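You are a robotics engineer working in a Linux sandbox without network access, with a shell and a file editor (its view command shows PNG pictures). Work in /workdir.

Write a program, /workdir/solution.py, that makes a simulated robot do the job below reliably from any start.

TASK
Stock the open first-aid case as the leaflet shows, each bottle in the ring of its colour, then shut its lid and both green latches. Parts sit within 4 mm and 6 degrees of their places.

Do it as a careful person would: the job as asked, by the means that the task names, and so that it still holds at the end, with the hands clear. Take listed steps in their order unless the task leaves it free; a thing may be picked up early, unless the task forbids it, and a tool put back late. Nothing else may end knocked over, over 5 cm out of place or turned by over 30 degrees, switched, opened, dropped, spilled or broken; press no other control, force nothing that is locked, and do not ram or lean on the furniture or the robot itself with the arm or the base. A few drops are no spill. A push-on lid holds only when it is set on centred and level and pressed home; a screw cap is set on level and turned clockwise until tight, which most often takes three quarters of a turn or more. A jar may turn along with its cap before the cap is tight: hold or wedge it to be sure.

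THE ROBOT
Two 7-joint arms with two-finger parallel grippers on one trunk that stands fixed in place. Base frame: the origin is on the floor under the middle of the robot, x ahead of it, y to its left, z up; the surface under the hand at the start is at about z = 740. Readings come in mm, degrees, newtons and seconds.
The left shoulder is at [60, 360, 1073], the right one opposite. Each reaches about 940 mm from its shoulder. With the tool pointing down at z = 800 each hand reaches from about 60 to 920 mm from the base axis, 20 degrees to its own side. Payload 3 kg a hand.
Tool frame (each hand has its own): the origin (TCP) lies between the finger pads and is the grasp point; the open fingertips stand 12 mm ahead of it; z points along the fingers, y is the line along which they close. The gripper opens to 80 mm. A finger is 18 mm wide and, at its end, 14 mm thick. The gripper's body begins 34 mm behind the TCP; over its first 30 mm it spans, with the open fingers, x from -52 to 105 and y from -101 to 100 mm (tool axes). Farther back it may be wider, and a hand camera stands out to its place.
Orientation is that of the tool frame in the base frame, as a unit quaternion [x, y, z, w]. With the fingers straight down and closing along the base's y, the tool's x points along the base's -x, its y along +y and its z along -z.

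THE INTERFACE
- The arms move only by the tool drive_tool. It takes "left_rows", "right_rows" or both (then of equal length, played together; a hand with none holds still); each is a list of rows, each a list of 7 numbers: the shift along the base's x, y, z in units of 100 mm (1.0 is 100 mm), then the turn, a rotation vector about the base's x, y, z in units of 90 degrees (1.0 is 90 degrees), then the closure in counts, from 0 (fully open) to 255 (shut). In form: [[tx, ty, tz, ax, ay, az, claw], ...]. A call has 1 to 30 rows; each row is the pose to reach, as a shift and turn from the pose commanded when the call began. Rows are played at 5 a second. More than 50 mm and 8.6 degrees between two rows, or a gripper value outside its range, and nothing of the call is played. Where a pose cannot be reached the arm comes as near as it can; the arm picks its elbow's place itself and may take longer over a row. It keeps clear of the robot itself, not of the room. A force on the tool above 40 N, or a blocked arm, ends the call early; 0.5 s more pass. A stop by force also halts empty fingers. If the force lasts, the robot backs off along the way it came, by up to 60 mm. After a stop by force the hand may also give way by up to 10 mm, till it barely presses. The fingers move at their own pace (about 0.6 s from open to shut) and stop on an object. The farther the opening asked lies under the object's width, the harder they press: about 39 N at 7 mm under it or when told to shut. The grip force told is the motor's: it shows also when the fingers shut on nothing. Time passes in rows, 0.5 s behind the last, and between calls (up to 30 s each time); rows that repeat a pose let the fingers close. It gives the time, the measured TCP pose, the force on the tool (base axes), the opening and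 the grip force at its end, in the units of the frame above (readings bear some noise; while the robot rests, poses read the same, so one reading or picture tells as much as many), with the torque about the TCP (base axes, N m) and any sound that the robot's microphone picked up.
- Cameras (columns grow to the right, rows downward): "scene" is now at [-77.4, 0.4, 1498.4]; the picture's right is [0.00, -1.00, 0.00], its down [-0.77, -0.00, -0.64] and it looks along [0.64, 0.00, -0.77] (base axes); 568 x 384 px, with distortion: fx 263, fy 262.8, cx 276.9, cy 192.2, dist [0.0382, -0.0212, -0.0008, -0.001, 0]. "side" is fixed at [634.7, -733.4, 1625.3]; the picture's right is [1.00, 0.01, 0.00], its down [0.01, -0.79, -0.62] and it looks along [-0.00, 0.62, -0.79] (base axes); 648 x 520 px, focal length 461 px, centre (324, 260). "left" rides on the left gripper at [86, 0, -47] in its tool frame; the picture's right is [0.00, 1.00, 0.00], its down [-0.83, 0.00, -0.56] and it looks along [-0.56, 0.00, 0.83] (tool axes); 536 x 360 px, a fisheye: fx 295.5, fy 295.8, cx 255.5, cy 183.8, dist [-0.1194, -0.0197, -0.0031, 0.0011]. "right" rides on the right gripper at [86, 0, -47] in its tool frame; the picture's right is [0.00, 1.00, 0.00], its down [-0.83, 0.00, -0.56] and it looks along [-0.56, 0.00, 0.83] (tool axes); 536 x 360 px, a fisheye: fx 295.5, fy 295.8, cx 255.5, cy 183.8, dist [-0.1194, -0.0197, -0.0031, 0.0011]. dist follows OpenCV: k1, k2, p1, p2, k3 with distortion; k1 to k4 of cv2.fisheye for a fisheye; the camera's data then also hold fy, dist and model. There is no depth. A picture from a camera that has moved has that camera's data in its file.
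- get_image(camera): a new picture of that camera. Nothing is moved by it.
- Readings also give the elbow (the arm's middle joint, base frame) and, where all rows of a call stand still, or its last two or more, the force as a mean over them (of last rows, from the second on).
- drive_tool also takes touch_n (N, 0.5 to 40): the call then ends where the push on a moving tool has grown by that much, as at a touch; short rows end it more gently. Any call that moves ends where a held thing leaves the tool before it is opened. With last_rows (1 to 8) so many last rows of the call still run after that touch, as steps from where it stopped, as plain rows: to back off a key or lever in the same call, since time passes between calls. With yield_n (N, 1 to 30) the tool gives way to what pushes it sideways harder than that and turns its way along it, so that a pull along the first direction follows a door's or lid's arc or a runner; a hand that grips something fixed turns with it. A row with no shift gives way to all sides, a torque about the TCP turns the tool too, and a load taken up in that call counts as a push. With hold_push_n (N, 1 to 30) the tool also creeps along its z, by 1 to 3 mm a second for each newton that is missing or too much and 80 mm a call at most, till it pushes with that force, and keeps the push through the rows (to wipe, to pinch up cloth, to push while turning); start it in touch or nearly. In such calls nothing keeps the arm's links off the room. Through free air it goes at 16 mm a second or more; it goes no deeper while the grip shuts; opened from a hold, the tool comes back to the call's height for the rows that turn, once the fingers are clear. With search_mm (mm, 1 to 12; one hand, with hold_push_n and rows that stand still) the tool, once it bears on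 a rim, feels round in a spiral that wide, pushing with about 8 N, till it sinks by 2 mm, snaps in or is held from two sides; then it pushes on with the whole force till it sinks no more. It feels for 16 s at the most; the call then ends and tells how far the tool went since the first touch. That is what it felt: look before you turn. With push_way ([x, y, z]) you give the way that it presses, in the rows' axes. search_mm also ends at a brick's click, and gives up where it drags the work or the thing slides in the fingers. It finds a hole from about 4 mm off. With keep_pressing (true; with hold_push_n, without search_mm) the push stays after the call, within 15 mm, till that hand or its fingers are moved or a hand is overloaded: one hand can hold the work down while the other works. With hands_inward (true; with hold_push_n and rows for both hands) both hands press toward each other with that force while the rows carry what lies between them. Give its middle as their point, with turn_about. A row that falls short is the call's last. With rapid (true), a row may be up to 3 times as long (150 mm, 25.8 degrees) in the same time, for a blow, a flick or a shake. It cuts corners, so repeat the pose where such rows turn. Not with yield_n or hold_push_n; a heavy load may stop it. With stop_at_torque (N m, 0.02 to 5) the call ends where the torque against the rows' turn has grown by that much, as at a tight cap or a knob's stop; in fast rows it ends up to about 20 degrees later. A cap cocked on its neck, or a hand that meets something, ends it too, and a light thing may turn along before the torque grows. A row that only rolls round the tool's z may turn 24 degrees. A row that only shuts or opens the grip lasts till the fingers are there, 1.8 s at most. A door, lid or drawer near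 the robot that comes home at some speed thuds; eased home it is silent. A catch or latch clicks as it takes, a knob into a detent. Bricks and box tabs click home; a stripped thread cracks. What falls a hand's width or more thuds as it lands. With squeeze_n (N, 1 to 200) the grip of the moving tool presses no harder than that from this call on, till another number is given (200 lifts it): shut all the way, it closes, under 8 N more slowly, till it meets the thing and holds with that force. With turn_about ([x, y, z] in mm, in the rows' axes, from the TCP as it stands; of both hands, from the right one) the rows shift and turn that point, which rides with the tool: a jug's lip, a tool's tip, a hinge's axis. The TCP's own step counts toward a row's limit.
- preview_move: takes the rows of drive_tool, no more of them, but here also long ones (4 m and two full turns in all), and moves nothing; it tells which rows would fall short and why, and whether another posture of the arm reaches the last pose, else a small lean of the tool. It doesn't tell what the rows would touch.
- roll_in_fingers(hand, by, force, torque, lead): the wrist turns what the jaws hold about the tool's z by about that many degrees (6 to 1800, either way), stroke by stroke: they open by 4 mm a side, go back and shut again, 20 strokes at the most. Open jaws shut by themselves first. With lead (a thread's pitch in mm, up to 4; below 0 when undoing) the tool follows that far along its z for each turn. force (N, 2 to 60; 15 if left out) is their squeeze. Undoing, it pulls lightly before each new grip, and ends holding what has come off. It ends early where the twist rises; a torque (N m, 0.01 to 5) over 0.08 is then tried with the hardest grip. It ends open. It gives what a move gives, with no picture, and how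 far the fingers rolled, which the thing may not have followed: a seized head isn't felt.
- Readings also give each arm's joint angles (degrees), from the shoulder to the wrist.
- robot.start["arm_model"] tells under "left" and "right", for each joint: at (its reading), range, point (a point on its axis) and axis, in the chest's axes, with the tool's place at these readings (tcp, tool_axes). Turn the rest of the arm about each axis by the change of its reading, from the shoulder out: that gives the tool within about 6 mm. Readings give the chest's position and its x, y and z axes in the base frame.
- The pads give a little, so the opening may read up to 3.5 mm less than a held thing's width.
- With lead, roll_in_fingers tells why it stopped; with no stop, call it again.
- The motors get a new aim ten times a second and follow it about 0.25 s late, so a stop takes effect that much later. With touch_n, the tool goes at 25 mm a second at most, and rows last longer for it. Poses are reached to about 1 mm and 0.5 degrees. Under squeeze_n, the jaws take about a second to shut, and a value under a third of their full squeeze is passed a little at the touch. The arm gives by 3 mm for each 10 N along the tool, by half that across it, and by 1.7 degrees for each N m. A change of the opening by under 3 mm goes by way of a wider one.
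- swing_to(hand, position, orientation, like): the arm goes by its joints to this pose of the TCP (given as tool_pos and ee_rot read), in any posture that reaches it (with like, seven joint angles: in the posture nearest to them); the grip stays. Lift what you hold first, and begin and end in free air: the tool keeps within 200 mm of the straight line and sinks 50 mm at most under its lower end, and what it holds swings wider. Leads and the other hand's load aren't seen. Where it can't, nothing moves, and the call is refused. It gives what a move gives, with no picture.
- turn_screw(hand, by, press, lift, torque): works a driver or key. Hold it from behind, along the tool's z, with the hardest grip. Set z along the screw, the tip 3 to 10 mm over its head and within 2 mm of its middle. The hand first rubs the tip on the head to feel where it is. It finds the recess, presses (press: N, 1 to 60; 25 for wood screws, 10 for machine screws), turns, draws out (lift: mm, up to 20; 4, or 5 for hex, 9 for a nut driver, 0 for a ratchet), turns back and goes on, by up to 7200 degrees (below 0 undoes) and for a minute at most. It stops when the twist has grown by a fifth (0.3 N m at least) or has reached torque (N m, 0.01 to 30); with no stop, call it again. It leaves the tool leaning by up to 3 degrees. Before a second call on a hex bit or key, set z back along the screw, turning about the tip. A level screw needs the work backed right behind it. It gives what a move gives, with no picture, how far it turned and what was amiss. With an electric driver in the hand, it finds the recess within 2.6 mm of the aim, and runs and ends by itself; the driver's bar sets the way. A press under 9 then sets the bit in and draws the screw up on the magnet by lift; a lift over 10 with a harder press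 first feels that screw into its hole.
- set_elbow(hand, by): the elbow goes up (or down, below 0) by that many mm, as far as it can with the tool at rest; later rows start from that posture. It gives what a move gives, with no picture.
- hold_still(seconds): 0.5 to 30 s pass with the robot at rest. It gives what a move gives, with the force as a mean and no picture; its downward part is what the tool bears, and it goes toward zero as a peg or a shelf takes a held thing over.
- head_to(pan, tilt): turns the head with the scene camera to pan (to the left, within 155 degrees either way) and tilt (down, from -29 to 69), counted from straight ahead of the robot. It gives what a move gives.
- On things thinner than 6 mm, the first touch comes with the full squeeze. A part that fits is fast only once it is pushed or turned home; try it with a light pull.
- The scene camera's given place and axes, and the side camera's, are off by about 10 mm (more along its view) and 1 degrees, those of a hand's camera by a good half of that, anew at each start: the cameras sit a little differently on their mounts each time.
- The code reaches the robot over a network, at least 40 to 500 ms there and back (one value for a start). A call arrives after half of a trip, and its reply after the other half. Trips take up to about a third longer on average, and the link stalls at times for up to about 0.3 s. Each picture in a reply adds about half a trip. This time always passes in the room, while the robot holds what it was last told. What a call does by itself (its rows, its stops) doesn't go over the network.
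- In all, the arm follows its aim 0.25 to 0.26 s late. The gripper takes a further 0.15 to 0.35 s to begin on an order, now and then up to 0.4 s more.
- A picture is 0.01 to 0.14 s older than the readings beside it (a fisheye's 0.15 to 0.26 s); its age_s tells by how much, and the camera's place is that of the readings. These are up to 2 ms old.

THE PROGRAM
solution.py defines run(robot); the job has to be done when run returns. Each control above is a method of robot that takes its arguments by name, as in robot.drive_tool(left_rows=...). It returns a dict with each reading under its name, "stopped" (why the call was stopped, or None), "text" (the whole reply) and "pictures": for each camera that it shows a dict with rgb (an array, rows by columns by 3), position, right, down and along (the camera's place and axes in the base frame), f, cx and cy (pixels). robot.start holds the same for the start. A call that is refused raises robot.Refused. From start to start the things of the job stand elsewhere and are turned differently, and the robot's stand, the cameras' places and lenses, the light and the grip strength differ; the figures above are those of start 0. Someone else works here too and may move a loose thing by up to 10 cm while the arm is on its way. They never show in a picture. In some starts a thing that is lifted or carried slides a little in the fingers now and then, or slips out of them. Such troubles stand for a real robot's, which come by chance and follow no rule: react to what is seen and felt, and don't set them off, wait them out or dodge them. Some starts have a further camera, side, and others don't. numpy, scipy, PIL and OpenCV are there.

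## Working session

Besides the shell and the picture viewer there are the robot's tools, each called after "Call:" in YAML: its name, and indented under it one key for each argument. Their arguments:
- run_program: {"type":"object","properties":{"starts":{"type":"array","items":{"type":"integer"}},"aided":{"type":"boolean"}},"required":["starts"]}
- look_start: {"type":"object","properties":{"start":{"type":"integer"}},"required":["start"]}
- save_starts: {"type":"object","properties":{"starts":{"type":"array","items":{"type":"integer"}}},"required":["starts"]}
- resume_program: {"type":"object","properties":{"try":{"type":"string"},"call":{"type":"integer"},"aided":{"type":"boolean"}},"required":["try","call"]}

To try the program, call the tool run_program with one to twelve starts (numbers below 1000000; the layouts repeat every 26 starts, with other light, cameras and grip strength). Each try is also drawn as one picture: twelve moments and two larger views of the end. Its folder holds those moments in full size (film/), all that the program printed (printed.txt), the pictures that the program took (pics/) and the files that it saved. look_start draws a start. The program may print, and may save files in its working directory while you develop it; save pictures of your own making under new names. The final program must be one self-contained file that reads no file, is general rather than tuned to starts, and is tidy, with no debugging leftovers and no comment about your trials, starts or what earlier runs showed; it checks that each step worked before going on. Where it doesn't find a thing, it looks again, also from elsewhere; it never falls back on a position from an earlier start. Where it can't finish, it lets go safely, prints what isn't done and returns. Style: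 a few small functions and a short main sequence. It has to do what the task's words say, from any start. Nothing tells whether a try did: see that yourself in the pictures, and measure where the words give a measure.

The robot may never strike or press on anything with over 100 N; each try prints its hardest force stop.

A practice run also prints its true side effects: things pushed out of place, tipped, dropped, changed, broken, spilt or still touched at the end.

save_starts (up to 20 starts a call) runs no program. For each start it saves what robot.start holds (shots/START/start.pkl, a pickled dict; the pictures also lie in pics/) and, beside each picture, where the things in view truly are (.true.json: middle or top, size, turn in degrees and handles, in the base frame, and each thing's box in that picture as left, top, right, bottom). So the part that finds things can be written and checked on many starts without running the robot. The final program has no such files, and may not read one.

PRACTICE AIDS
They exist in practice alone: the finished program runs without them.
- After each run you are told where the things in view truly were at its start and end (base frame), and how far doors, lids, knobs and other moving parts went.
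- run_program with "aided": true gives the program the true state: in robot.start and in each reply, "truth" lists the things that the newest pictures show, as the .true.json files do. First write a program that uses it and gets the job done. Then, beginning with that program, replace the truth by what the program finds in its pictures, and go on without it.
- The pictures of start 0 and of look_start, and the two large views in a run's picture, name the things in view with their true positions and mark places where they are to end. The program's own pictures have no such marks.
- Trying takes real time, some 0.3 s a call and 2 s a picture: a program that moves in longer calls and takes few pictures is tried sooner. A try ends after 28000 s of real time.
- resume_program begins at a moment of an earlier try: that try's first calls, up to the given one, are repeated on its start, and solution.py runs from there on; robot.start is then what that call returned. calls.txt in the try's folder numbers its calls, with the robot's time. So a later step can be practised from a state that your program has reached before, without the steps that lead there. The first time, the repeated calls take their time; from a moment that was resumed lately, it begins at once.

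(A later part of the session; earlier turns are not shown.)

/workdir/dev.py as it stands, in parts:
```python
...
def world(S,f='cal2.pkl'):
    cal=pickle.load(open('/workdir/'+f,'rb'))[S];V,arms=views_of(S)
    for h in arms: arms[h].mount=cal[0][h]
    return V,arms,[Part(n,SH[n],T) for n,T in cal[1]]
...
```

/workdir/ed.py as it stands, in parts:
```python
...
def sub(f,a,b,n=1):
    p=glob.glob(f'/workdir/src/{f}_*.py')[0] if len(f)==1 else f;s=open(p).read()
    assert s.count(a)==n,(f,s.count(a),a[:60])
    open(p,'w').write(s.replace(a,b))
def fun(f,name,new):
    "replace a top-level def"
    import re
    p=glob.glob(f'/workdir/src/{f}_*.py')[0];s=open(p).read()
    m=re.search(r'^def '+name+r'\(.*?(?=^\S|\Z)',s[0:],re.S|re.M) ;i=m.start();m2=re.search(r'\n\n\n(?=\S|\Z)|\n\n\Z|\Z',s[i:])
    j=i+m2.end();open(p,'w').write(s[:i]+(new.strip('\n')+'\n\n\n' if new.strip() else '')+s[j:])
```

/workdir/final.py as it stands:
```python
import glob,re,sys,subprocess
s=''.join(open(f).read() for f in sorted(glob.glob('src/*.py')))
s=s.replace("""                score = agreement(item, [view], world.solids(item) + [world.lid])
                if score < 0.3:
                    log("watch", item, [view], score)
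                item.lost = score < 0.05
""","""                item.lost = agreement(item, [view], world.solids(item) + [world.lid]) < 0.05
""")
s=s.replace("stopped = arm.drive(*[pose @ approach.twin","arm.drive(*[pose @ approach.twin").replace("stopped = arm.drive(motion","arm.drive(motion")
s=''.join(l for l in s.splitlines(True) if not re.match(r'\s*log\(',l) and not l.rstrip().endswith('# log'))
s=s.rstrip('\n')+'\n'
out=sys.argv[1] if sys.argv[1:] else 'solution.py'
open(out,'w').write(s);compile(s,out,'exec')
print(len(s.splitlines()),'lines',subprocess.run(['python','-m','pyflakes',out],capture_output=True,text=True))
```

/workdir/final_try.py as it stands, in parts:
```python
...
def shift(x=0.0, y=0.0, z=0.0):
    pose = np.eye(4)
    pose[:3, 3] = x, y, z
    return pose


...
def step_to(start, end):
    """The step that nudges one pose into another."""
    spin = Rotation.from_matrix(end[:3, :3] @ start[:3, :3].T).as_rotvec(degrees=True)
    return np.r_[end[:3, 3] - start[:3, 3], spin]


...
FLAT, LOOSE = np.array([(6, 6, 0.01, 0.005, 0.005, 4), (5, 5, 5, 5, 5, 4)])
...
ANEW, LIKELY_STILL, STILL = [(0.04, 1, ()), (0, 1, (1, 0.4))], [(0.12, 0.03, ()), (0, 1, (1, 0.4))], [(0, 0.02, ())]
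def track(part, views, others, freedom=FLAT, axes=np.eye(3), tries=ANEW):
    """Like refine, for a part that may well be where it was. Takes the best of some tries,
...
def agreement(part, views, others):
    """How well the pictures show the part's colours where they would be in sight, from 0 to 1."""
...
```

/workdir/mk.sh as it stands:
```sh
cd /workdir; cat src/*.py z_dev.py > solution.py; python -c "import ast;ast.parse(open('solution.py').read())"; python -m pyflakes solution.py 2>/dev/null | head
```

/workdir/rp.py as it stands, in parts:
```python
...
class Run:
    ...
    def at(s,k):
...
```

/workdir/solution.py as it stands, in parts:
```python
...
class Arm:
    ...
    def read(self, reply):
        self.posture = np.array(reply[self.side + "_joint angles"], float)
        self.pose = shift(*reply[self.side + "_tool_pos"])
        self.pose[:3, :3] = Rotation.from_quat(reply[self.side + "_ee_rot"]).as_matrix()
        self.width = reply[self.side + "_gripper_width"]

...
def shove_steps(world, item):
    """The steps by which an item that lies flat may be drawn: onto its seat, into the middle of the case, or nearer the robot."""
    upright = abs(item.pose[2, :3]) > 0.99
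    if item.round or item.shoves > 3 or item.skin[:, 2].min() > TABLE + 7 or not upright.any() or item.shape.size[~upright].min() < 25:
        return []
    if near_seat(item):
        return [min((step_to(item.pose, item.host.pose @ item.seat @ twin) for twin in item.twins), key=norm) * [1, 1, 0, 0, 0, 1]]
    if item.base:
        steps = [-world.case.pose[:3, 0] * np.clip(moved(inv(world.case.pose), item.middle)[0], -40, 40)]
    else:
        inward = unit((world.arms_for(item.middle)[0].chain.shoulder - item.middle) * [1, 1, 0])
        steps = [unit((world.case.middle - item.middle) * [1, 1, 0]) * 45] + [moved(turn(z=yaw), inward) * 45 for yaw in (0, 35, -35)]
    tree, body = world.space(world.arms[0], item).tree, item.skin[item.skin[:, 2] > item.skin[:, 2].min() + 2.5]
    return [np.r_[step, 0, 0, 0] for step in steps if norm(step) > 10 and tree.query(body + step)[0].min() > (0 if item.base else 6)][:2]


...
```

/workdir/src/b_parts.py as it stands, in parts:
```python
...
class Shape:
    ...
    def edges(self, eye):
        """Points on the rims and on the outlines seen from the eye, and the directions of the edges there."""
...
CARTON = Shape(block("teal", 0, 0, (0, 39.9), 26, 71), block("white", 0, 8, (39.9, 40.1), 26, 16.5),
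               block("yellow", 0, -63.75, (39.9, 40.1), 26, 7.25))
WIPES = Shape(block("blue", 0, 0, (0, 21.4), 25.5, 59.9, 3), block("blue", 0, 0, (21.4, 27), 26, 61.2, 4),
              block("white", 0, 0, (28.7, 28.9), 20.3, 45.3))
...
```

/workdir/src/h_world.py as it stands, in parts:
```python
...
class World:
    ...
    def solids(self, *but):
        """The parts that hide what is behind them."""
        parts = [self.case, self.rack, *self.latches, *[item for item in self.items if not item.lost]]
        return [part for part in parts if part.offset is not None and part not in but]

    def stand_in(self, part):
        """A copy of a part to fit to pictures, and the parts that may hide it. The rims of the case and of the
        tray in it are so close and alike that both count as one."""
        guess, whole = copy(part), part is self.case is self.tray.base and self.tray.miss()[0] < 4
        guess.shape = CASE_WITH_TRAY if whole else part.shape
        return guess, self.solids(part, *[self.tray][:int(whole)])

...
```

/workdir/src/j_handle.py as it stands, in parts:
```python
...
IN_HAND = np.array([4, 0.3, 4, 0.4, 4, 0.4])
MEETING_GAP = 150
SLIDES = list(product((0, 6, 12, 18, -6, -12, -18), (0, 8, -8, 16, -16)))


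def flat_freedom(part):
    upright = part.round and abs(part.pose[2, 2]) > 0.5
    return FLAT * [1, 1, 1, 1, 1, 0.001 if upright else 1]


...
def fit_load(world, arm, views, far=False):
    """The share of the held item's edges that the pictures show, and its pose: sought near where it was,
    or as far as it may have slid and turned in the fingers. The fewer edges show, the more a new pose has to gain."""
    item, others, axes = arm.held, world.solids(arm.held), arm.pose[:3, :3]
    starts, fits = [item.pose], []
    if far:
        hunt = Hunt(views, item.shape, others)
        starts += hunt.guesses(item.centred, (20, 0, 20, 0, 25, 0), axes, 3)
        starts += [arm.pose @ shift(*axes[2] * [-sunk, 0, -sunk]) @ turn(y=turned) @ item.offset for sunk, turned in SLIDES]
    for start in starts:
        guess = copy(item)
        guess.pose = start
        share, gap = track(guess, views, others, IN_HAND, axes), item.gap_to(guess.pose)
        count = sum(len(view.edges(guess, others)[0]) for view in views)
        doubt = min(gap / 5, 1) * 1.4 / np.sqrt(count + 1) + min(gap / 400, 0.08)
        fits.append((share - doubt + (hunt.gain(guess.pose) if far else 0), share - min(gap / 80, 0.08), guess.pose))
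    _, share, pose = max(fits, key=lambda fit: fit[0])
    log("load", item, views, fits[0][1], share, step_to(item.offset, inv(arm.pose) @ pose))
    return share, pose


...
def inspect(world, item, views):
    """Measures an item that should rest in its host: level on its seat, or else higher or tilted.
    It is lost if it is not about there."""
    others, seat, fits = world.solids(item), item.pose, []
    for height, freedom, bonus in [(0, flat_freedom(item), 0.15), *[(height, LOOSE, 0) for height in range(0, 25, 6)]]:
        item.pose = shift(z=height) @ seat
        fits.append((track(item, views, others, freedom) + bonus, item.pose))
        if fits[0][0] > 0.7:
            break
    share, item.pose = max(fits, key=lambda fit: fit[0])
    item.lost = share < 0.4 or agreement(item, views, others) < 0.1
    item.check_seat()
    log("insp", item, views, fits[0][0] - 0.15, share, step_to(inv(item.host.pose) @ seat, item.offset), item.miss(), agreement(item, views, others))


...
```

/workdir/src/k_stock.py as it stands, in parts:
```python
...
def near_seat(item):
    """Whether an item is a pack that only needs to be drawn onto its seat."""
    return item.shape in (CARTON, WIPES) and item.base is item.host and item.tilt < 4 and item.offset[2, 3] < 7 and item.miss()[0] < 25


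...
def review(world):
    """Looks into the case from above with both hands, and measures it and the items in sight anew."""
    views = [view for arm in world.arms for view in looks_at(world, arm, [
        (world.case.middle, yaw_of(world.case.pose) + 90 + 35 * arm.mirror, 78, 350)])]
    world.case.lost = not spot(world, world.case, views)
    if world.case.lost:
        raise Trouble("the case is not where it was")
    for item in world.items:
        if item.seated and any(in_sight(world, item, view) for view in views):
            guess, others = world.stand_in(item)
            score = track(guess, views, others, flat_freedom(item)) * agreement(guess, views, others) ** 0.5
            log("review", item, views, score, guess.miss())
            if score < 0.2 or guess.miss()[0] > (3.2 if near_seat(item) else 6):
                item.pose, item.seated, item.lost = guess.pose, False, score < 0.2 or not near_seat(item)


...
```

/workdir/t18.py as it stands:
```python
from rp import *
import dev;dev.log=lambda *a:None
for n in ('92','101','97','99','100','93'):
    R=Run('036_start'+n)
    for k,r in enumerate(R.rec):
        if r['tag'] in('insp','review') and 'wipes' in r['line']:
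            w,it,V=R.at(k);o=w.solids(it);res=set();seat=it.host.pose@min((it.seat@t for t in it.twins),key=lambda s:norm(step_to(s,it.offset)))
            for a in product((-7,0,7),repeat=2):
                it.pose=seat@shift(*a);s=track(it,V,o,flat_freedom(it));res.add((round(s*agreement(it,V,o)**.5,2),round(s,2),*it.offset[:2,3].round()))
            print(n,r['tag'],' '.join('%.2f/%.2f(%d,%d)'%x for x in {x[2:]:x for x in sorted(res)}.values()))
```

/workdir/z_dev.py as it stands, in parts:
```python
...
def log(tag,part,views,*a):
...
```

```bash
cd /workdir && cat src/e_view.py && python t18.py
```

```text
# ---------------------------------------------------------------- measuring in pictures

def sample(image, pixels, way=cv2.INTER_LINEAR):
    """The image's values at an array of pixels."""
    flat = pixels.reshape(-1, 2).astype(np.float32)
    grid = np.resize(flat, (len(flat) // 1000 + 1, 1000, 2)) if len(flat) else np.zeros((1, 1, 2), np.float32)
    values = cv2.remap(image, grid, None, way, borderMode=cv2.BORDER_REPLICATE)
    return values.reshape(-1, *image.shape[2:])[:len(flat)].reshape(*pixels.shape[:-1], *image.shape[2:])


class View:
    """A picture from a hand's camera."""

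    def __init__(self, picture, arm):
        self.arm, self.rgb = arm, picture["rgb"].astype(np.float32)
        self.focal, self.centre = np.array([picture["f"], picture["fy"]]), np.array([picture["cx"], picture["cy"]])
        self.bulge = np.r_[1, picture["dist"]][::-1]
        axes = np.transpose([picture["right"], picture["down"], picture["along"]])
        self.tool = arm.pose.copy()
        self.tool[:3, :3] = Rotation.from_matrix(axes @ CAMERA[:3, :3].T).as_matrix()
        self.usable = np.zeros(self.rgb.shape[:2], np.float32)
        cv2.circle(self.usable[4:-4, 4:-4], (self.centre - 4).astype(int), 250, 1, -1)
        self.open = self.usable.copy()
        self.cover(self.tool, finger_boxes(arm.width))
        if moved(inv(self.tool @ arm.mount), arm.other.pose[:3, 3])[2] > 120:
            self.cover(arm.other.pose, np.r_[finger_boxes(arm.other.width), HAND_BOXES, [CAMERA_BOX]])

    def cover(self, pose, boxes):
        """Takes what some boxes hide out of the open part of the picture."""
        for box in boxes + np.tile([-2.0, 2.0], 3):
            corners = self.project(moved(pose, list(product(*box.reshape(3, 2)))))
            cv2.fillConvexPoly(self.open, cv2.convexHull(corners.astype(np.int32)), 0)

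    @property
    def eye(self):
        return (self.tool @ self.arm.mount)[:3, 3]

    def project(self, points):
        local = moved(inv(self.tool @ self.arm.mount), points)
        aside = np.hypot(local[..., 0], local[..., 1]) + 1e-9
        slant = np.minimum(np.arctan2(aside, local[..., 2]), 1.35)
        return local[..., :2] * (slant * np.polyval(self.bulge, slant ** 2) / aside)[..., None] * self.focal + self.centre

    def sees(self, points, parts):
        seen = sample(self.open, self.project(points)) > 0.99
        for part in parts:
            seen[seen] = ~part.hides(self.eye, points[seen])
        return seen

    def edges(self, part, others):
        """The points of the part's edges that are in sight, and their directions, in the part's frame."""
        known = part.base is self.arm and part.imprint
        points, directions = known or part.shape.edges(moved(inv(part.pose), self.eye))
        seen = self.sees(moved(part.pose, points), others if known else [part, *others])
        return points[seen], directions[seen]

    def imprint(self, part, others):
        """Like edges, but just as this picture shows them, print and all."""
        facing = (unit(moved(inv(part.pose), self.eye) - part.shape.skin) * part.shape.normals).sum(1)
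        seen = self.sees(part.skin, [part, *others]) & (facing > 0.35)
        skin, normals = part.shape.skin[seen], part.shape.normals[seen]
        level = unit(np.cross(normals, (0.01, 0, 1)))
        groups = self.edges(part, others), (skin, level), (skin, np.cross(normals, level))
        points, directions = map(np.vstack, zip(*groups))
        _, slopes, places, weights = self.match(part.pose, (points, directions), 4)
        points = points + slopes * (places / (slopes ** 2).sum(1))[:, None] @ part.pose[:3, :3]
        return points[weights > 0.6], directions[weights > 0.6]

    def profiles(self, pose, edges, reach):
        """Reads the picture across a model's edges. Gives the model's points, how many pixels each moves across
        its edge for a step along each axis, and for each half pixel the strength and place of an edge there."""
        points = moved(pose, edges[0])
        pixels = self.project(points)
        slopes = (self.project(points[:, None] + np.eye(3) * 0.01) - pixels[:, None]) / 0.01
        along = unit(np.einsum("ni,nij->nj", edges[1] @ pose[:3, :3].T, slopes))
        across = along[:, ::-1] * [1, -1]
        offsets = np.arange(-reach - 1, reach + 1.01, 0.5)
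        strips = pixels[:, None] + across[:, None] * offsets[:, None] + np.multiply.outer([-1.2, 0, 1.2], along[:, None])
        colours = sample(self.rgb, strips, cv2.INTER_CUBIC).mean(0)
        steps = norm(colours[:, 2:] - colours[:, :-2], axis=2) / (colours[:, 1:-1].mean(2) + 30)
        before, here, after = steps[:, :-2], steps[:, 1:-1], steps[:, 2:]
        places = offsets[2:-2] + np.clip((after - before) / (2 * here - before - after + 1e-6), -1, 1) / 4
        peaks = np.where((here >= before) & (here > after), here, 0) * sample(self.usable, pixels)[:, None]
        return points, np.einsum("nij,nj->ni", slopes, across), peaks, places

    def match(self, pose, edges, reach):
        """Like profiles, but ends with the place of the likeliest edge for each point, and how sure that is."""
        points, slopes, peaks, places = self.profiles(pose, edges, reach)
        best = np.arange(len(points)), (np.sqrt(peaks) * np.exp(-(places / reach) ** 2)).argmax(1)
        return points, slopes, places[best], sureness(peaks[best])


def sureness(strength):
    return strength ** 2 / (strength ** 2 + 0.07 ** 2)


def leverage(points, slopes, pivot):
    """How far edge points move in the picture for each component of a step about a pivot."""
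    return np.c_[slopes, np.radians(np.cross(points - pivot, slopes))]


def robust_step(rows, misses, weights, scale, stiffness, rest):
    """The step that best cancels the misses, drawn toward rest by a stiffness matrix."""
    step = np.zeros(rows.shape[1])
    for _ in range(5):
        weighted = rows.T * (weights / (1 + ((misses - rows @ step) / scale) ** 2))
        step = np.linalg.solve(weighted @ rows + stiffness, weighted @ misses + stiffness @ rest)
    return step


FLAT, LOOSE = np.array([(6, 6, 0.01, 0.005, 0.005, 4), (5, 5, 5, 5, 5, 4)])


def scan(part, views, others, freedom):
    """Tries many steps of the part at once, and takes the one that brings most of its edges onto the pictures'."""
    steps = np.random.default_rng(0).uniform(-1, 1, (1200, 6)) * np.linspace(0, 1, 1200)[:, None] ** 0.2 @ freedom.T
    votes = np.zeros(len(steps))
    for view in views:
        edges = view.edges(part, others)
        points, slopes, peaks, _ = view.profiles(part.pose, [row[::len(row) // 400 + 1] for row in edges], 24)
        if len(points):
            gains = cv2.GaussianBlur(np.pad(sureness(peaks), ((0, 0), (6, 6))), (9, 1), 1.6)
            columns = np.round(2 * leverage(points, slopes, part.middle) @ steps.T).astype(int) + gains.shape[1] // 2
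            votes += np.take_along_axis(gains, columns.clip(0, gains.shape[1] - 1), 1).sum(0)
    part.nudge(steps[votes.argmax()])


def refine(part, views, others, freedom=FLAT, axes=np.eye(3), scans=(1, 0.4)):
    """Moves the part till its edges lie on those in the pictures. Freedom tells about how far it may shift
    along and turn round each of the axes. Gives the share of its edges that were found."""
    freedom, first = np.kron(np.eye(2), axes) * freedom, part.centred
    for share in scans:
        scan(part, views, others, freedom * share)
    edges = [view.edges(part, others) for view in views]
    for reach in (3, 2, 1.5, 1.5):
        points, slopes, misses, weights = map(np.concatenate, zip(
            *[view.match(part.pose, seen, reach) for view, seen in zip(views, edges)]))
        part.nudge(robust_step(leverage(points, slopes, part.middle), misses, weights, reach / 3,
                               inv(freedom @ freedom.T), step_to(part.centred, first)))
    return (weights * (abs(misses) < 0.9)).sum() / (len(weights) + 5)


ANEW, LIKELY_STILL, STILL = [(0.04, 1, ()), (0, 1, (1, 0.4))], [(0.12, 0.03, ()), (0, 1, (1, 0.4))], [(0, 0.02, ())]


def track(part, views, others, freedom=FLAT, axes=np.eye(3), tries=ANEW):
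    """Like refine, for a part that may well be where it was. Takes the best of some tries,
    each with a head start, a share of the freedom, and its scans."""
    first, fits = part.pose, []
    for bonus, leash, scans in tries:
        part.pose = first
        fits.append((refine(part, views, others, freedom * leash, axes, scans), bonus, part.pose))
    share, _, part.pose = max(fits, key=lambda fit: fit[0] + fit[1])
    return share


def pad_edges(outward=0.0):
    """Points on or beside the sharp edges of the open finger pads, and their directions, in the tool frame."""
    ends = np.array([[(8.6, 42, 10), (8.6, 48.5, 10)], [(8.6, 49.6, -4.5), (8.6, 49.5, 7)],
                     [(-8.6, 41, -5.3), (-8.6, 45.5, -5.45)]]) + np.array([[UP], [(0, 1, 0)], [-UP]]) * outward
    ends = np.r_[ends, ends * [1, -1, 1]]
    return np.vstack([np.linspace(*pair, 10) for pair in ends]), np.repeat(unit(ends[:, 1] - ends[:, 0]), 10, axis=0)


def find_pads(views):
    """Shifts the camera on its hand till the dark finger pads fall where its pictures show them."""
    view, light = views[0], np.log(np.mean([view.rgb for view in views], axis=(0, 3)) + 10)
    steps = np.array(list(product(spread(-14, 14, 0.8), spread(-14, 14, 0.8), spread(-28, 28, 2)))) @ CAMERA[:3, :3].T
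    inside, outside = (sample(light, view.project(moved(view.tool, pad_edges(way)[0][::3] - steps[:, None])))
                       for way in (-0.7, 0.7))
    view.arm.mount = shift(*steps[np.minimum(outside - inside, 0.6).sum(1).argmax()]) @ view.arm.mount


def calibrate(views, parts, reaches):
    """Finds how the cameras sit on their hands, together with the places of parts seen from many sides.
    Gives the share of the edges that were found."""
    arms = list(dict.fromkeys(view.arm for view in views))
    stiffness = np.diag(np.power(np.r_[np.tile((3, 3, 5, 0.3, 0.3, 0.3), len(arms)), np.tile(FLAT, len(parts))], -2.0))
    for reach in reaches:
        found = []
        for view in views:
            matches = [view.match(part.pose, view.edges(part, parts[:1]), reach) for part in parts]
            matches.append(view.match(view.tool, pad_edges(), 4))
            for index, (points, slopes, misses, weights) in enumerate(matches):
                rows = np.zeros((len(points), len(arms) + len(parts), 6))
                rows[:, arms.index(view.arm)] = -leverage(points, slopes, view.eye) @ np.kron(np.eye(2), view.tool[:3, :3])
                if index < len(parts):
                    rows[:, len(arms) + index] = leverage(points, slopes, parts[index].pose[:3, 3])
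                found.append((rows.reshape(len(points), len(stiffness)), misses, weights))
        rows, misses, weights = map(np.concatenate, zip(*found))
        steps = robust_step(rows, misses, weights, reach / 3, stiffness, np.zeros(len(stiffness))).reshape(-1, 6)
        for arm, step in zip(arms, steps):
            arm.mount = nudged(arm.mount, step)
        for part, step in zip(parts, steps[len(arms):]):
            part.pose = nudged(part.pose, step)
    return (weights * (abs(misses) < 0.9)).mean()


92 insp 0.28/0.43(-2,-13) 0.39/0.51(-2,2) 0.43/0.57(-12,2) 0.48/0.61(-18,-12) 0.75/0.81(-18,2)
92 review 0.49/0.59(-10,-9) 0.51/0.66(-10,-14) 0.52/0.61(-10,9) 0.76/0.82(-10,1)
101 insp 0.19/0.34(2,13) 0.23/0.43(-13,12) 0.32/0.43(2,-3) 0.37/0.46(-3,-3) 0.45/0.60(-13,-3) 0.51/0.66(-19,12) 0.83/0.88(-19,-3)
101 review 0.42/0.53(-5,-1) 0.53/0.63(-11,9) 0.81/0.87(-11,-1)
97 insp 0.40/0.52(-14,4) 0.42/0.56(-3,4) 0.43/0.54(-8,-13) 0.49/0.54(-8,0) 0.78/0.83(-8,4)
97 review 0.59/0.68(-8,9) 0.60/0.77(-8,-15) 0.84/0.90(-8,0)
99 insp 0.23/0.34(1,-9) 0.36/0.45(2,4) 0.41/0.51(-15,-9) 0.41/0.52(-15,-13) 0.71/0.76(-14,4)
99 review 0.50/0.59(-8,9) 0.54/0.70(-9,-16) 0.74/0.81(-8,-1)
100 insp 0.38/0.45(-12,0) 0.43/0.57(-4,0) 0.44/0.56(-14,0) 0.78/0.83(-9,0)
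100 review 0.54/0.69(-8,16) 0.57/0.73(-10,-16) 0.80/0.86(-9,0)
93 insp 0.21/0.31(-14,-7) 0.31/0.41(-19,0) 0.39/0.51(-14,0) 0.42/0.54(-3,0) 0.46/0.53(-9,-7) 0.76/0.80(-9,0)
93 review 0.44/0.56(-14,0) 0.56/0.73(-9,-15) 0.57/0.66(-9,-7) 0.57/0.66(-9,8) 0.82/0.88(-9,0)
```

```bash
cd /workdir && cp -r src src_bak7 && cat ed.py rp.py && grep -n "CARTON, WIPES\|WIPES" src/*.py && python - <<'E'
from ed import *
fun('j','spot','''def fit_level(world, part, views, tries=ANEW, sure=0.0):
    """The score and the pose of a part that rests about where it was. It is sought from all round there too if it
    scores less than is sure, or if it is a pack in the case, whose print is easily taken for its edges."""
    def fit(aside, weight):
        guess, others = world.stand_in(part)
        guess.pose = shift(*aside) @ part.pose
        share = track(guess, views, others, flat_freedom(part), tries=tries)
        return share * agreement(guess, views, others) ** 0.5 * weight, guess.pose

    fits, packed = [fit((0, 0), 1)], part.shape in PACKS and part.base is world.case
    if packed or fits[0][0] < sure:
        reach, weight = (7, 0.95) if packed else (10, 0.7)
        fits += [fit(aside, weight) for aside in product((-reach, 0, reach), repeat=2) if any(aside)]
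    return max(fits, key=lambda fit: fit[0])


def spot(world, part, views, tries=ANEW, enough=0.2):
    """Measures anew a part that rests on something. Tells whether it is still about where it was."""
    if not views:
        return False
    score, pose = fit_level(world, part, views, tries, 0 if tries is STILL else 0.33 if part is world.case else 0.45)
    before = part.pose  # log
    if score >= enough:
        part.pose = pose
    log("spot", part, views, score, step_to(before, pose))
    return score >= enough
''')
sub('j','''    others, seat, fits = world.solids(item), item.pose, []
    for height, freedom, bonus in [(0, flat_freedom(item), 0.15), *[(height, LOOSE, 0) for height in range(0, 25, 6)]]:
        item.pose = shift(z=height) @ seat
''','''    others, seat, fits = world.solids(item), item.pose, []
    level = fit_level(world, item, views)[1] if item.shape in PACKS else seat
    for item.pose, freedom, bonus in [(level, flat_freedom(item), 0.15), *[(shift(z=rise) @ seat, LOOSE, 0) for rise in range(0, 25, 6)]]:
''')
sub('j','MEETING_GAP = 150\n','MEETING_GAP = 150\nPACKS = CARTON, WIPES\n')
sub('k','item.shape in (CARTON, WIPES)','item.shape in PACKS')
sub('k','''            guess, others = world.stand_in(item)
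            score = track(guess, views, others, flat_freedom(item)) * agreement(guess, views, others) ** 0.5
''','''            guess = copy(item)
            score, guess.pose = fit_level(world, item, views)
''')
E
grep -n "def stand_in" -A14 src/h_world.py; grep -n "def miss" -B2 -A22 src/b_parts.py; sh mk.sh
```

```text
import glob
def sub(f,a,b,n=1):
    p=glob.glob(f'/workdir/src/{f}_*.py')[0] if len(f)==1 else f;s=open(p).read()
    assert s.count(a)==n,(f,s.count(a),a[:60])
    open(p,'w').write(s.replace(a,b))
def fun(f,name,new):
    "replace a top-level def"
    import re
    p=glob.glob(f'/workdir/src/{f}_*.py')[0];s=open(p).read()
    m=re.search(r'^def '+name+r'\(.*?(?=^\S|\Z)',s[0:],re.S|re.M) ;i=m.start();m2=re.search(r'\n\n\n(?=\S|\Z)|\n\n\Z|\Z',s[i:])
    j=i+m2.end();open(p,'w').write(s[:i]+(new.strip('\n')+'\n\n\n' if new.strip() else '')+s[j:])
from dev import *
class Run:
    def __init__(s,name):
        s.dir=sorted(glob.glob(f'/workdir/runs/*{name}'))[-1];s.d=pickle.load(open(s.dir+'/rec.pkl','rb'));s.rec=s.d['rec']
        s.w=World(types.SimpleNamespace(start=s.d['start']));s.w.furniture=s.d['furniture'];s.w.worktop=s.d['worktop']
        s.parts=[s.w.case,s.w.rack,s.w.lid,*s.w.latches,*s.w.items];s.arms={a.side:a for a in s.w.arms}
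    def view(s,m):
        a=s.arms[m['side']];o=a.other;keep=a.pose,a.width,o.pose,o.width;a.pose,a.width=m['pose'],m['width'];o.pose,o.width=m.get('other',(o.pose,o.width));v=View(m['pic'],a);a.pose,a.width,o.pose,o.width=keep;return v
    def at(s,k):
        r=s.rec[k];w=s.w
        for a,(q,T,wd,m,wh) in zip(w.arms,r['arms']): a.posture,a.pose,a.aim,a.width,a.mount,a.white,a.held=q,T,T,wd,m,wh,None
        for p,T,l in zip(s.parts,r['poses'],r['lost']): p.base,p.offset,p.lost=None,T,l
        for p,b in zip(s.parts,r['bases']):
            if b is not None:
                p.put_on(s.arms[b] if isinstance(b,str) else s.parts[b])
                if isinstance(b,str): s.arms[b].held=p
        w.lid_angle,w.latch_angles=r['lid']
        for it in w.items: it.check_seat()
        return w,s.parts[r['idx']],[s.view(m) for m in r['views']]
    def moves(s,tol=2.5):
        last={}
        for r in s.rec:
            for t in r['truth'] or []:
                if 'roll' in t['name'] or 'gauze' in t['name']: continue
                n=t['name'];c=np.array(t['centre'])
                if n in last and norm(c-last[n])>tol and n.split()[-2] not in r['line'] or n in last and 'case' in n and norm(c-last[n])>tol: print('  ',r['line'][:32],'|',n,c-last[n])
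                last[n]=c
src/b_parts.py:149:WIPES = Shape(block("blue", 0, 0, (0, 21.4), 25.5, 59.9, 3), block("blue", 0, 0, (21.4, 27), 26, 61.2, 4),
src/b_parts.py:284:            [pack("syrup carton", CARTON, -95), pack("wipes pack", WIPES, -9)], [carrier],
src/k_stock.py:81:    return item.shape in (CARTON, WIPES) and item.base is item.host and item.tilt < 4 and item.offset[2, 3] < 7 and item.miss()[0] < 25
39:    def stand_in(self, part):
40-        """A copy of a part to fit to pictures, and the parts that may hide it. The rims of the case and of the
41-        tray in it are so close and alike that both count as one."""
42-        guess, whole = copy(part), part is self.case is self.tray.base and self.tray.miss()[0] < 4
43-        guess.shape = CASE_WITH_TRAY if whole else part.shape
44-        return guess, self.solids(part, *[self.tray][:int(whole)])
45-
46-    def kit(self):
47-        """The case and all that moves along with it."""
48-        return [self.case, self.lid, *self.latches, *[item for item in self.items if isinstance(item.base, Part)]]
49-
50-    def kit_shape(self):
51-        """How the case and all that moves along with it look from above."""
52-        shape, inward, kit = copy(CASE), inv(self.case.pose), self.kit()
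53-        skin = np.vstack([part.skin for part in kit])
229-        return min(angle((self.pose @ twin @ inv(self.lies[0]))[:3, 2], UP) for twin in self.twins)
230-
231:    def miss(self):
232-        """How far the item is from its seat, in mm and in degrees."""
233-        seat = self.host.pose @ self.seat
234-        if self.round:
235-            tilt = min(angle((seat @ twin)[:3, 2], self.pose[:3, 2]) for twin in self.twins)
236-        else:
237-            tilt = min(norm(step_to(seat @ twin, self.pose)[3:]) for twin in self.twins)
238-        return np.array([norm(moved(seat, self.shape.middle) - self.middle), tilt])
239-
240-    def check_seat(self):
241-        self.seated = not self.lost and self.base is self.host and (self.miss() < (3.0, 4.5)).all()
242-
243-
244-def either_end(height, ways=ROUND):
245-    return ways + [shift(z=height) @ turn(x=180) @ twin for twin in ways]
246-
247-
248-def on_side(radius, height):
249-    return shift(z=radius) @ turn(x=90) @ shift(z=-height / 2)
250-
251-
252-def leaflet_steps(case):
253-    """The things to stock, step by step as the leaflet shows them."""
```

```bash
cd /workdir && cat > t19.py <<'E'
from rp import *
import dev,sys,time;dev.log=lambda *a:None
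for n in sys.argv[1:]:
    R=Run(n)
    for k,r in enumerate(R.rec):
        if r['tag'] in('insp','review','spot') and ('wipes' in r['line'] or 'carton' in r['line']):
            w,it,V=R.at(k)
            if it.base is not w.case: continue
            old=it.offset[:2,3].copy();t=time.time()
            seat=it.host.pose@min((it.seat@t for t in it.twins),key=lambda s:norm(step_to(s,it.offset)))
            if r['tag']=='insp':
                it.pose=seat;inspect(w,it,V);s=0
            else:
                s,it.pose=fit_level(w,it,V)
            print(n[-3:],r['line'][:7],r['tag'],it.name[:5],old.round(1),'->',it.offset[:3,3].round(1),'%.2f'%s,it.seated,'%.1fs'%(time.time()-t))
E
for n in 92 93 94 95 96 97 98 99 100 101 102 103; do python t19.py 036_start$n > /tmp/t19_$n.txt 2>&1 & done; wait; cat /tmp/t19_*.txt
```

```text
100 378s #5 insp syrup [-94.9   0.1] -> [-94.9   0.1   4. ] 0.00 True 6.4s
100 450s #6 insp wipes [-8.8 -0.2] -> [-8.8 -0.2  4. ] 0.00 True 7.0s
100 845s #1 review syrup [-95.   0.] -> [-94.9   0.1   4. ] 0.75 True 7.8s
100 845s #1 review wipes [-9. -0.] -> [-9.  -0.2  4. ] 0.80 True 8.3s
101 427s #5 insp syrup [-95.3  -0.1] -> [-95.3  -0.1   4. ] 0.00 True 6.5s
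101 511s #7 insp wipes [-13.3  -2.8] -> [-18.8  -2.9   4. ] 0.00 False 6.9s
101 518s #7 spot wipes [-18.7  -3.1] -> [-18.7  -3.1   4. ] 0.77 False 4.2s
101 532s #7 spot wipes [-14.8  -1.2] -> [-14.8  -1.2   4. ] 0.76 False 4.3s
101 538s #7 spot wipes [-15.   -1.3] -> [-15.   -1.3   4. ] 0.81 False 4.4s
101 553s #7 spot wipes [-10.6  -0.4] -> [-10.6  -0.4   4. ] 0.77 True 4.2s
101 911s #1 review syrup [-95.   0.] -> [-94.7  -0.4   4. ] 0.73 True 3.1s
101 911s #1 review wipes [-10.6  -0.4] -> [-10.6  -0.9   4. ] 0.80 True 1.8s
102 479s #6 insp syrup [-94.3  -0.3] -> [-94.3  -0.3   4. ] 0.00 True 6.3s
102 539s #7 insp wipes [-8.8  1.3] -> [-8.8  1.3  4. ] 0.00 True 7.2s
102 1014s # review syrup [-95.   0.] -> [-94.4   0.1   4. ] 0.56 True 7.7s
102 1014s # review wipes [-9.  0.] -> [-8.8  1.5  4. ] 0.67 True 8.6s
103 378s #5 insp syrup [-94.   -0.1] -> [-94.   -0.1   2.2] 0.00 True 9.7s
103 442s #6 insp wipes [-8.7 -1.5] -> [-8.7 -1.5  4. ] 0.00 True 7.9s
103 930s #1 review syrup [-95.  -0.] -> [-93.8  -0.8   4. ] 0.64 True 8.3s
103 930s #1 review wipes [-9. -0.] -> [-8.9 -1.4  4. ] 0.83 True 6.2s
t92 405s #5 insp syrup [-94.6  -0.3] -> [-94.6  -0.3   4. ] 0.00 True 6.3s
t92 475s #6 insp wipes [-12.4   2.4] -> [-17.8   2.4   4. ] 0.00 False 6.8s
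t92 496s #6 spot wipes [-17.6   2.4] -> [-17.6   2.4   4. ] 0.76 False 3.0s
t92 510s #6 spot wipes [-16.8   3.4] -> [-16.8  -0.3   4. ] 0.68 False 3.7s
t92 522s #6 spot wipes [-16.6   3.3] -> [-16.6  -0.1   4. ] 0.72 False 3.3s
t92 537s #7 spot wipes [-9.2 -3.5] -> [-9.2 -3.5  4. ] 0.75 False 3.4s
t92 548s #7 spot wipes [-9.3 -3.2] -> [-9.3 -3.2  4. ] 0.66 False 3.4s
t92 561s #7 spot wipes [-9.5  0.9] -> [-9.5  0.9  4. ] 0.73 True 2.6s
t92 964s #1 review syrup [-95.  -0.] -> [-94.5  -0.3   4. ] 0.67 True 2.6s
t92 964s #1 review wipes [-9.5  0.9] -> [-9.8  1.1  4. ] 0.75 True 1.5s
t93 390s #5 insp syrup [-94.5   0.6] -> [-94.5   0.6   4. ] 0.00 True 7.0s
t93 453s #6 insp wipes [-8.7  0.3] -> [-8.7  0.3  4. ] 0.00 True 7.3s
t93 924s #1 review syrup [-95.   0.] -> [-94.4   1.2   4. ] 0.67 True 7.4s
t93 924s #1 review wipes [-9.  0.] -> [-8.7  0.2  4. ] 0.81 True 8.9s
t94 479s #5 insp syrup [-94.8   0.2] -> [-94.8   0.2   4. ] 0.00 True 6.6s
t94 550s #7 insp wipes [-7.4 -0.3] -> [-7.4 -0.3  4. ] 0.00 True 7.0s
t94 996s #1 review syrup [-95.   0.] -> [-94.5   0.2   4. ] 0.77 True 7.7s
t94 996s #1 review wipes [-9.  0.] -> [-7.5 -0.3  4. ] 0.81 True 8.6s
t95 390s #5 insp syrup [-95.2  -0.2] -> [-95.2  -0.2   4. ] 0.00 True 7.1s
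t95 457s #6 insp wipes [-10.1   1. ] -> [-10.1   1.    4. ] 0.00 True 6.8s
t95 1148s # review syrup [-95.  -0.] -> [-95.1   0.6   4. ] 0.61 True 8.0s
t95 1148s # review wipes [-9. -0.] -> [-9.9  1.4  4. ] 0.79 True 8.8s
t96 391s #4 insp syrup [-94.1   1.2] -> [-94.1   1.2   4. ] 0.00 True 5.8s
t96 464s #5 insp wipes [-9.   0.3] -> [-9.   0.3  4. ] 0.00 True 7.2s
t96 966s #1 review syrup [-95.  -0.] -> [-93.9   1.5   4. ] 0.65 True 7.8s
t96 966s #1 review wipes [-9. -0.] -> [-8.8  0.3  4. ] 0.79 True 8.7s
t97 379s #5 insp syrup [-94.8   0.5] -> [-94.8   0.5   4. ] 0.00 True 6.9s
t97 515s #7 insp wipes [-8.4  3.6] -> [-8.4  3.6  4. ] 0.00 False 7.1s
t97 528s #7 spot wipes [-8.2  3.5] -> [-8.2  3.5  4. ] 0.67 False 4.5s
t97 542s #7 spot wipes [-8.2  0.2] -> [-8.2  0.2  4. ] 0.69 True 4.6s
t97 905s #1 review syrup [-95.   0.] -> [-94.3   0.3   4. ] 0.68 True 8.2s
t97 905s #1 review wipes [-8.2  0.2] -> [-8.4  0.3  4. ] 0.84 True 3.3s
t98 357s #5 insp syrup [-94.8   0.3] -> [-94.8   0.3   4. ] 0.00 True 5.9s
t98 429s #6 insp wipes [-8.9  0.3] -> [-8.9  0.3  4. ] 0.00 True 7.3s
t98 808s #1 review syrup [-95.   0.] -> [-94.7   0.    4. ] 0.80 True 7.8s
t98 808s #1 review wipes [-9.  0.] -> [-8.7  0.1  4. ] 0.88 True 8.8s
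t99 423s #5 insp syrup [-94.5  -0.3] -> [-94.5  -0.3   4. ] 0.00 True 6.7s
t99 502s #6 insp wipes [-14.3   4.4] -> [-14.3   4.4   4. ] 0.00 False 7.4s
t99 522s #6 spot wipes [-13.9   3.9] -> [-13.9   3.8   4. ] 0.60 False 4.8s
t99 538s #6 spot wipes [-8.5 -0.8] -> [-8.5 -0.8  4. ] 0.52 True 4.3s
t99 1144s # review syrup [-95.  -0.] -> [-93.   -0.3   4. ] 0.59 True 7.7s
t99 1144s # review wipes [-8.5 -0.8] -> [-8.5 -0.8  4. ] 0.74 True 3.2s
```

```bash
cd /workdir && python - <<'E'
from ed import *
sub('k','item.shoves > 3','item.shoves > 5')
E
python final.py && cat > lint.py <<'E'
import ast,sys,re,collections
src=open('solution.py').read();t=ast.parse(src)
loads=collections.Counter(n.id for n in ast.walk(t) if isinstance(n,ast.Name) and isinstance(n.ctx,ast.Load))
attrs=collections.Counter(n.attr for n in ast.walk(t) if isinstance(n,ast.Attribute) and isinstance(n.ctx,ast.Load))
defined=set()
for n in t.body:
    names=[]
    if isinstance(n,(ast.FunctionDef,ast.ClassDef)): names=[n.name]
    elif isinstance(n,ast.Assign): names=[x.id for tt in n.targets for x in ast.walk(tt) if isinstance(x,ast.Name) and isinstance(x.ctx,ast.Store)]
    elif isinstance(n,(ast.Import,ast.ImportFrom)): names=[(a.asname or a.name) for a in n.names]
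    for x in names:
        if x in defined: print('redefined',x)
        defined.add(x)
        if not loads[x] and x!='run': print('unused top',x)
    if isinstance(n,ast.ClassDef):
        for m in n.body:
            if isinstance(m,ast.FunctionDef) and not m.name.startswith('__') and not attrs[m.name]: print('unused method',n.name,m.name)
for a in {n.attr for n in ast.walk(t) if isinstance(n,ast.Attribute) and isinstance(n.ctx,ast.Store)}:
    if not attrs[a]: print('attr never read',a)
import builtins
for f in ast.walk(t):
    if isinstance(f,ast.FunctionDef):
        st={n.id for n in ast.walk(f) if isinstance(n,ast.Name) and isinstance(n.ctx,ast.Store)}|{a.arg for a in ast.walk(f.args) if isinstance(a,ast.arg)}
        ld={n.id for n in ast.walk(f) if isinstance(n,ast.Name) and isinstance(n.ctx,ast.Load)}
        for x in st-ld-{'_','self'}: print('unused local',f.name,x)
allst={n.id for n in ast.walk(t) if isinstance(n,ast.Name) and isinstance(n.ctx,ast.Store)}|{a.arg for a in ast.walk(t) if isinstance(a,ast.arg)}|{n.name for n in ast.walk(t) if isinstance(n,(ast.FunctionDef,ast.ClassDef,ast.ExceptHandler))}|defined
print('undefined',[x for x in loads if x not in allst and not hasattr(builtins,x)])
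print('longest',sorted(((f.end_lineno-f.lineno+1,f.name) for f in ast.walk(t) if isinstance(f,ast.FunctionDef)),reverse=True)[:8], 'maxline',max(map(len,src.splitlines())))
for i,l in enumerate(src.splitlines(),1):
    if re.search(r'\blog\b(?!\()|[^.]\blog\(|truth|\bopen\(|pickle|print\(|debug|TODO|\btrial|\bstart \d|earlier|#',l): print(i,l[:170])
E
python lint.py
```

```text
2534 lines CompletedProcess(args=['python', '-m', 'pyflakes', 'solution.py'], returncode=1, stdout='', stderr='
python3.13: No module named pyflakes\n')
unused local proper_grips space
unused local direct_grips space
unused local guesses score
undefined []
longest [(37, 'leaflet_steps'), (27, 'meet_the_case'), (24, 'case_stands'), (23, 'locate'), (23, 'insert'), (23, 'guesses'), (23, 'calibrate'), (22, 'watch_load')] maxline 140
31 # ---------------------------------------------------------------- poses
94 # ---------------------------------------------------------------- the parts
384 # ---------------------------------------------------------------- the arms' geometry
476 # ---------------------------------------------------------------- moving an arm
479 LINK_BALLS = np.array([                       # link, centre, radius; for the right arm
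486 HAND_BOXES = np.array([                       # x, y and z ranges in the tool frame
685 # ---------------------------------------------------------------- measuring in pictures
741     def imprint(self, part, others):
883 # ---------------------------------------------------------------- finding things
885 HUES = {                                      # logs of red / green, blue / green and brightness, and their spreads
1056 # ---------------------------------------------------------------- planning moves
1349 # ---------------------------------------------------------------- knowing where things are
1654 # ---------------------------------------------------------------- making way
1759 # ---------------------------------------------------------------- handling one item
1870     item.imprint, arm.held = view.imprint(item, world.solids(item)), item
1953         item.imprint = views and views[0].imprint(item, world.solids(item))
1972     item.imprint = views[0].imprint(item, world.solids(item)) if item.width >= 5 else None
2205 # ---------------------------------------------------------------- stocking the case
2362 # ---------------------------------------------------------------- shutting the case
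2463 # ---------------------------------------------------------------- the job
2533         print("Stopped:", trouble)
2534     print("Not done: " + ", ".join(undone(world)) if undone(world) else "The case is stocked and latched.")
```

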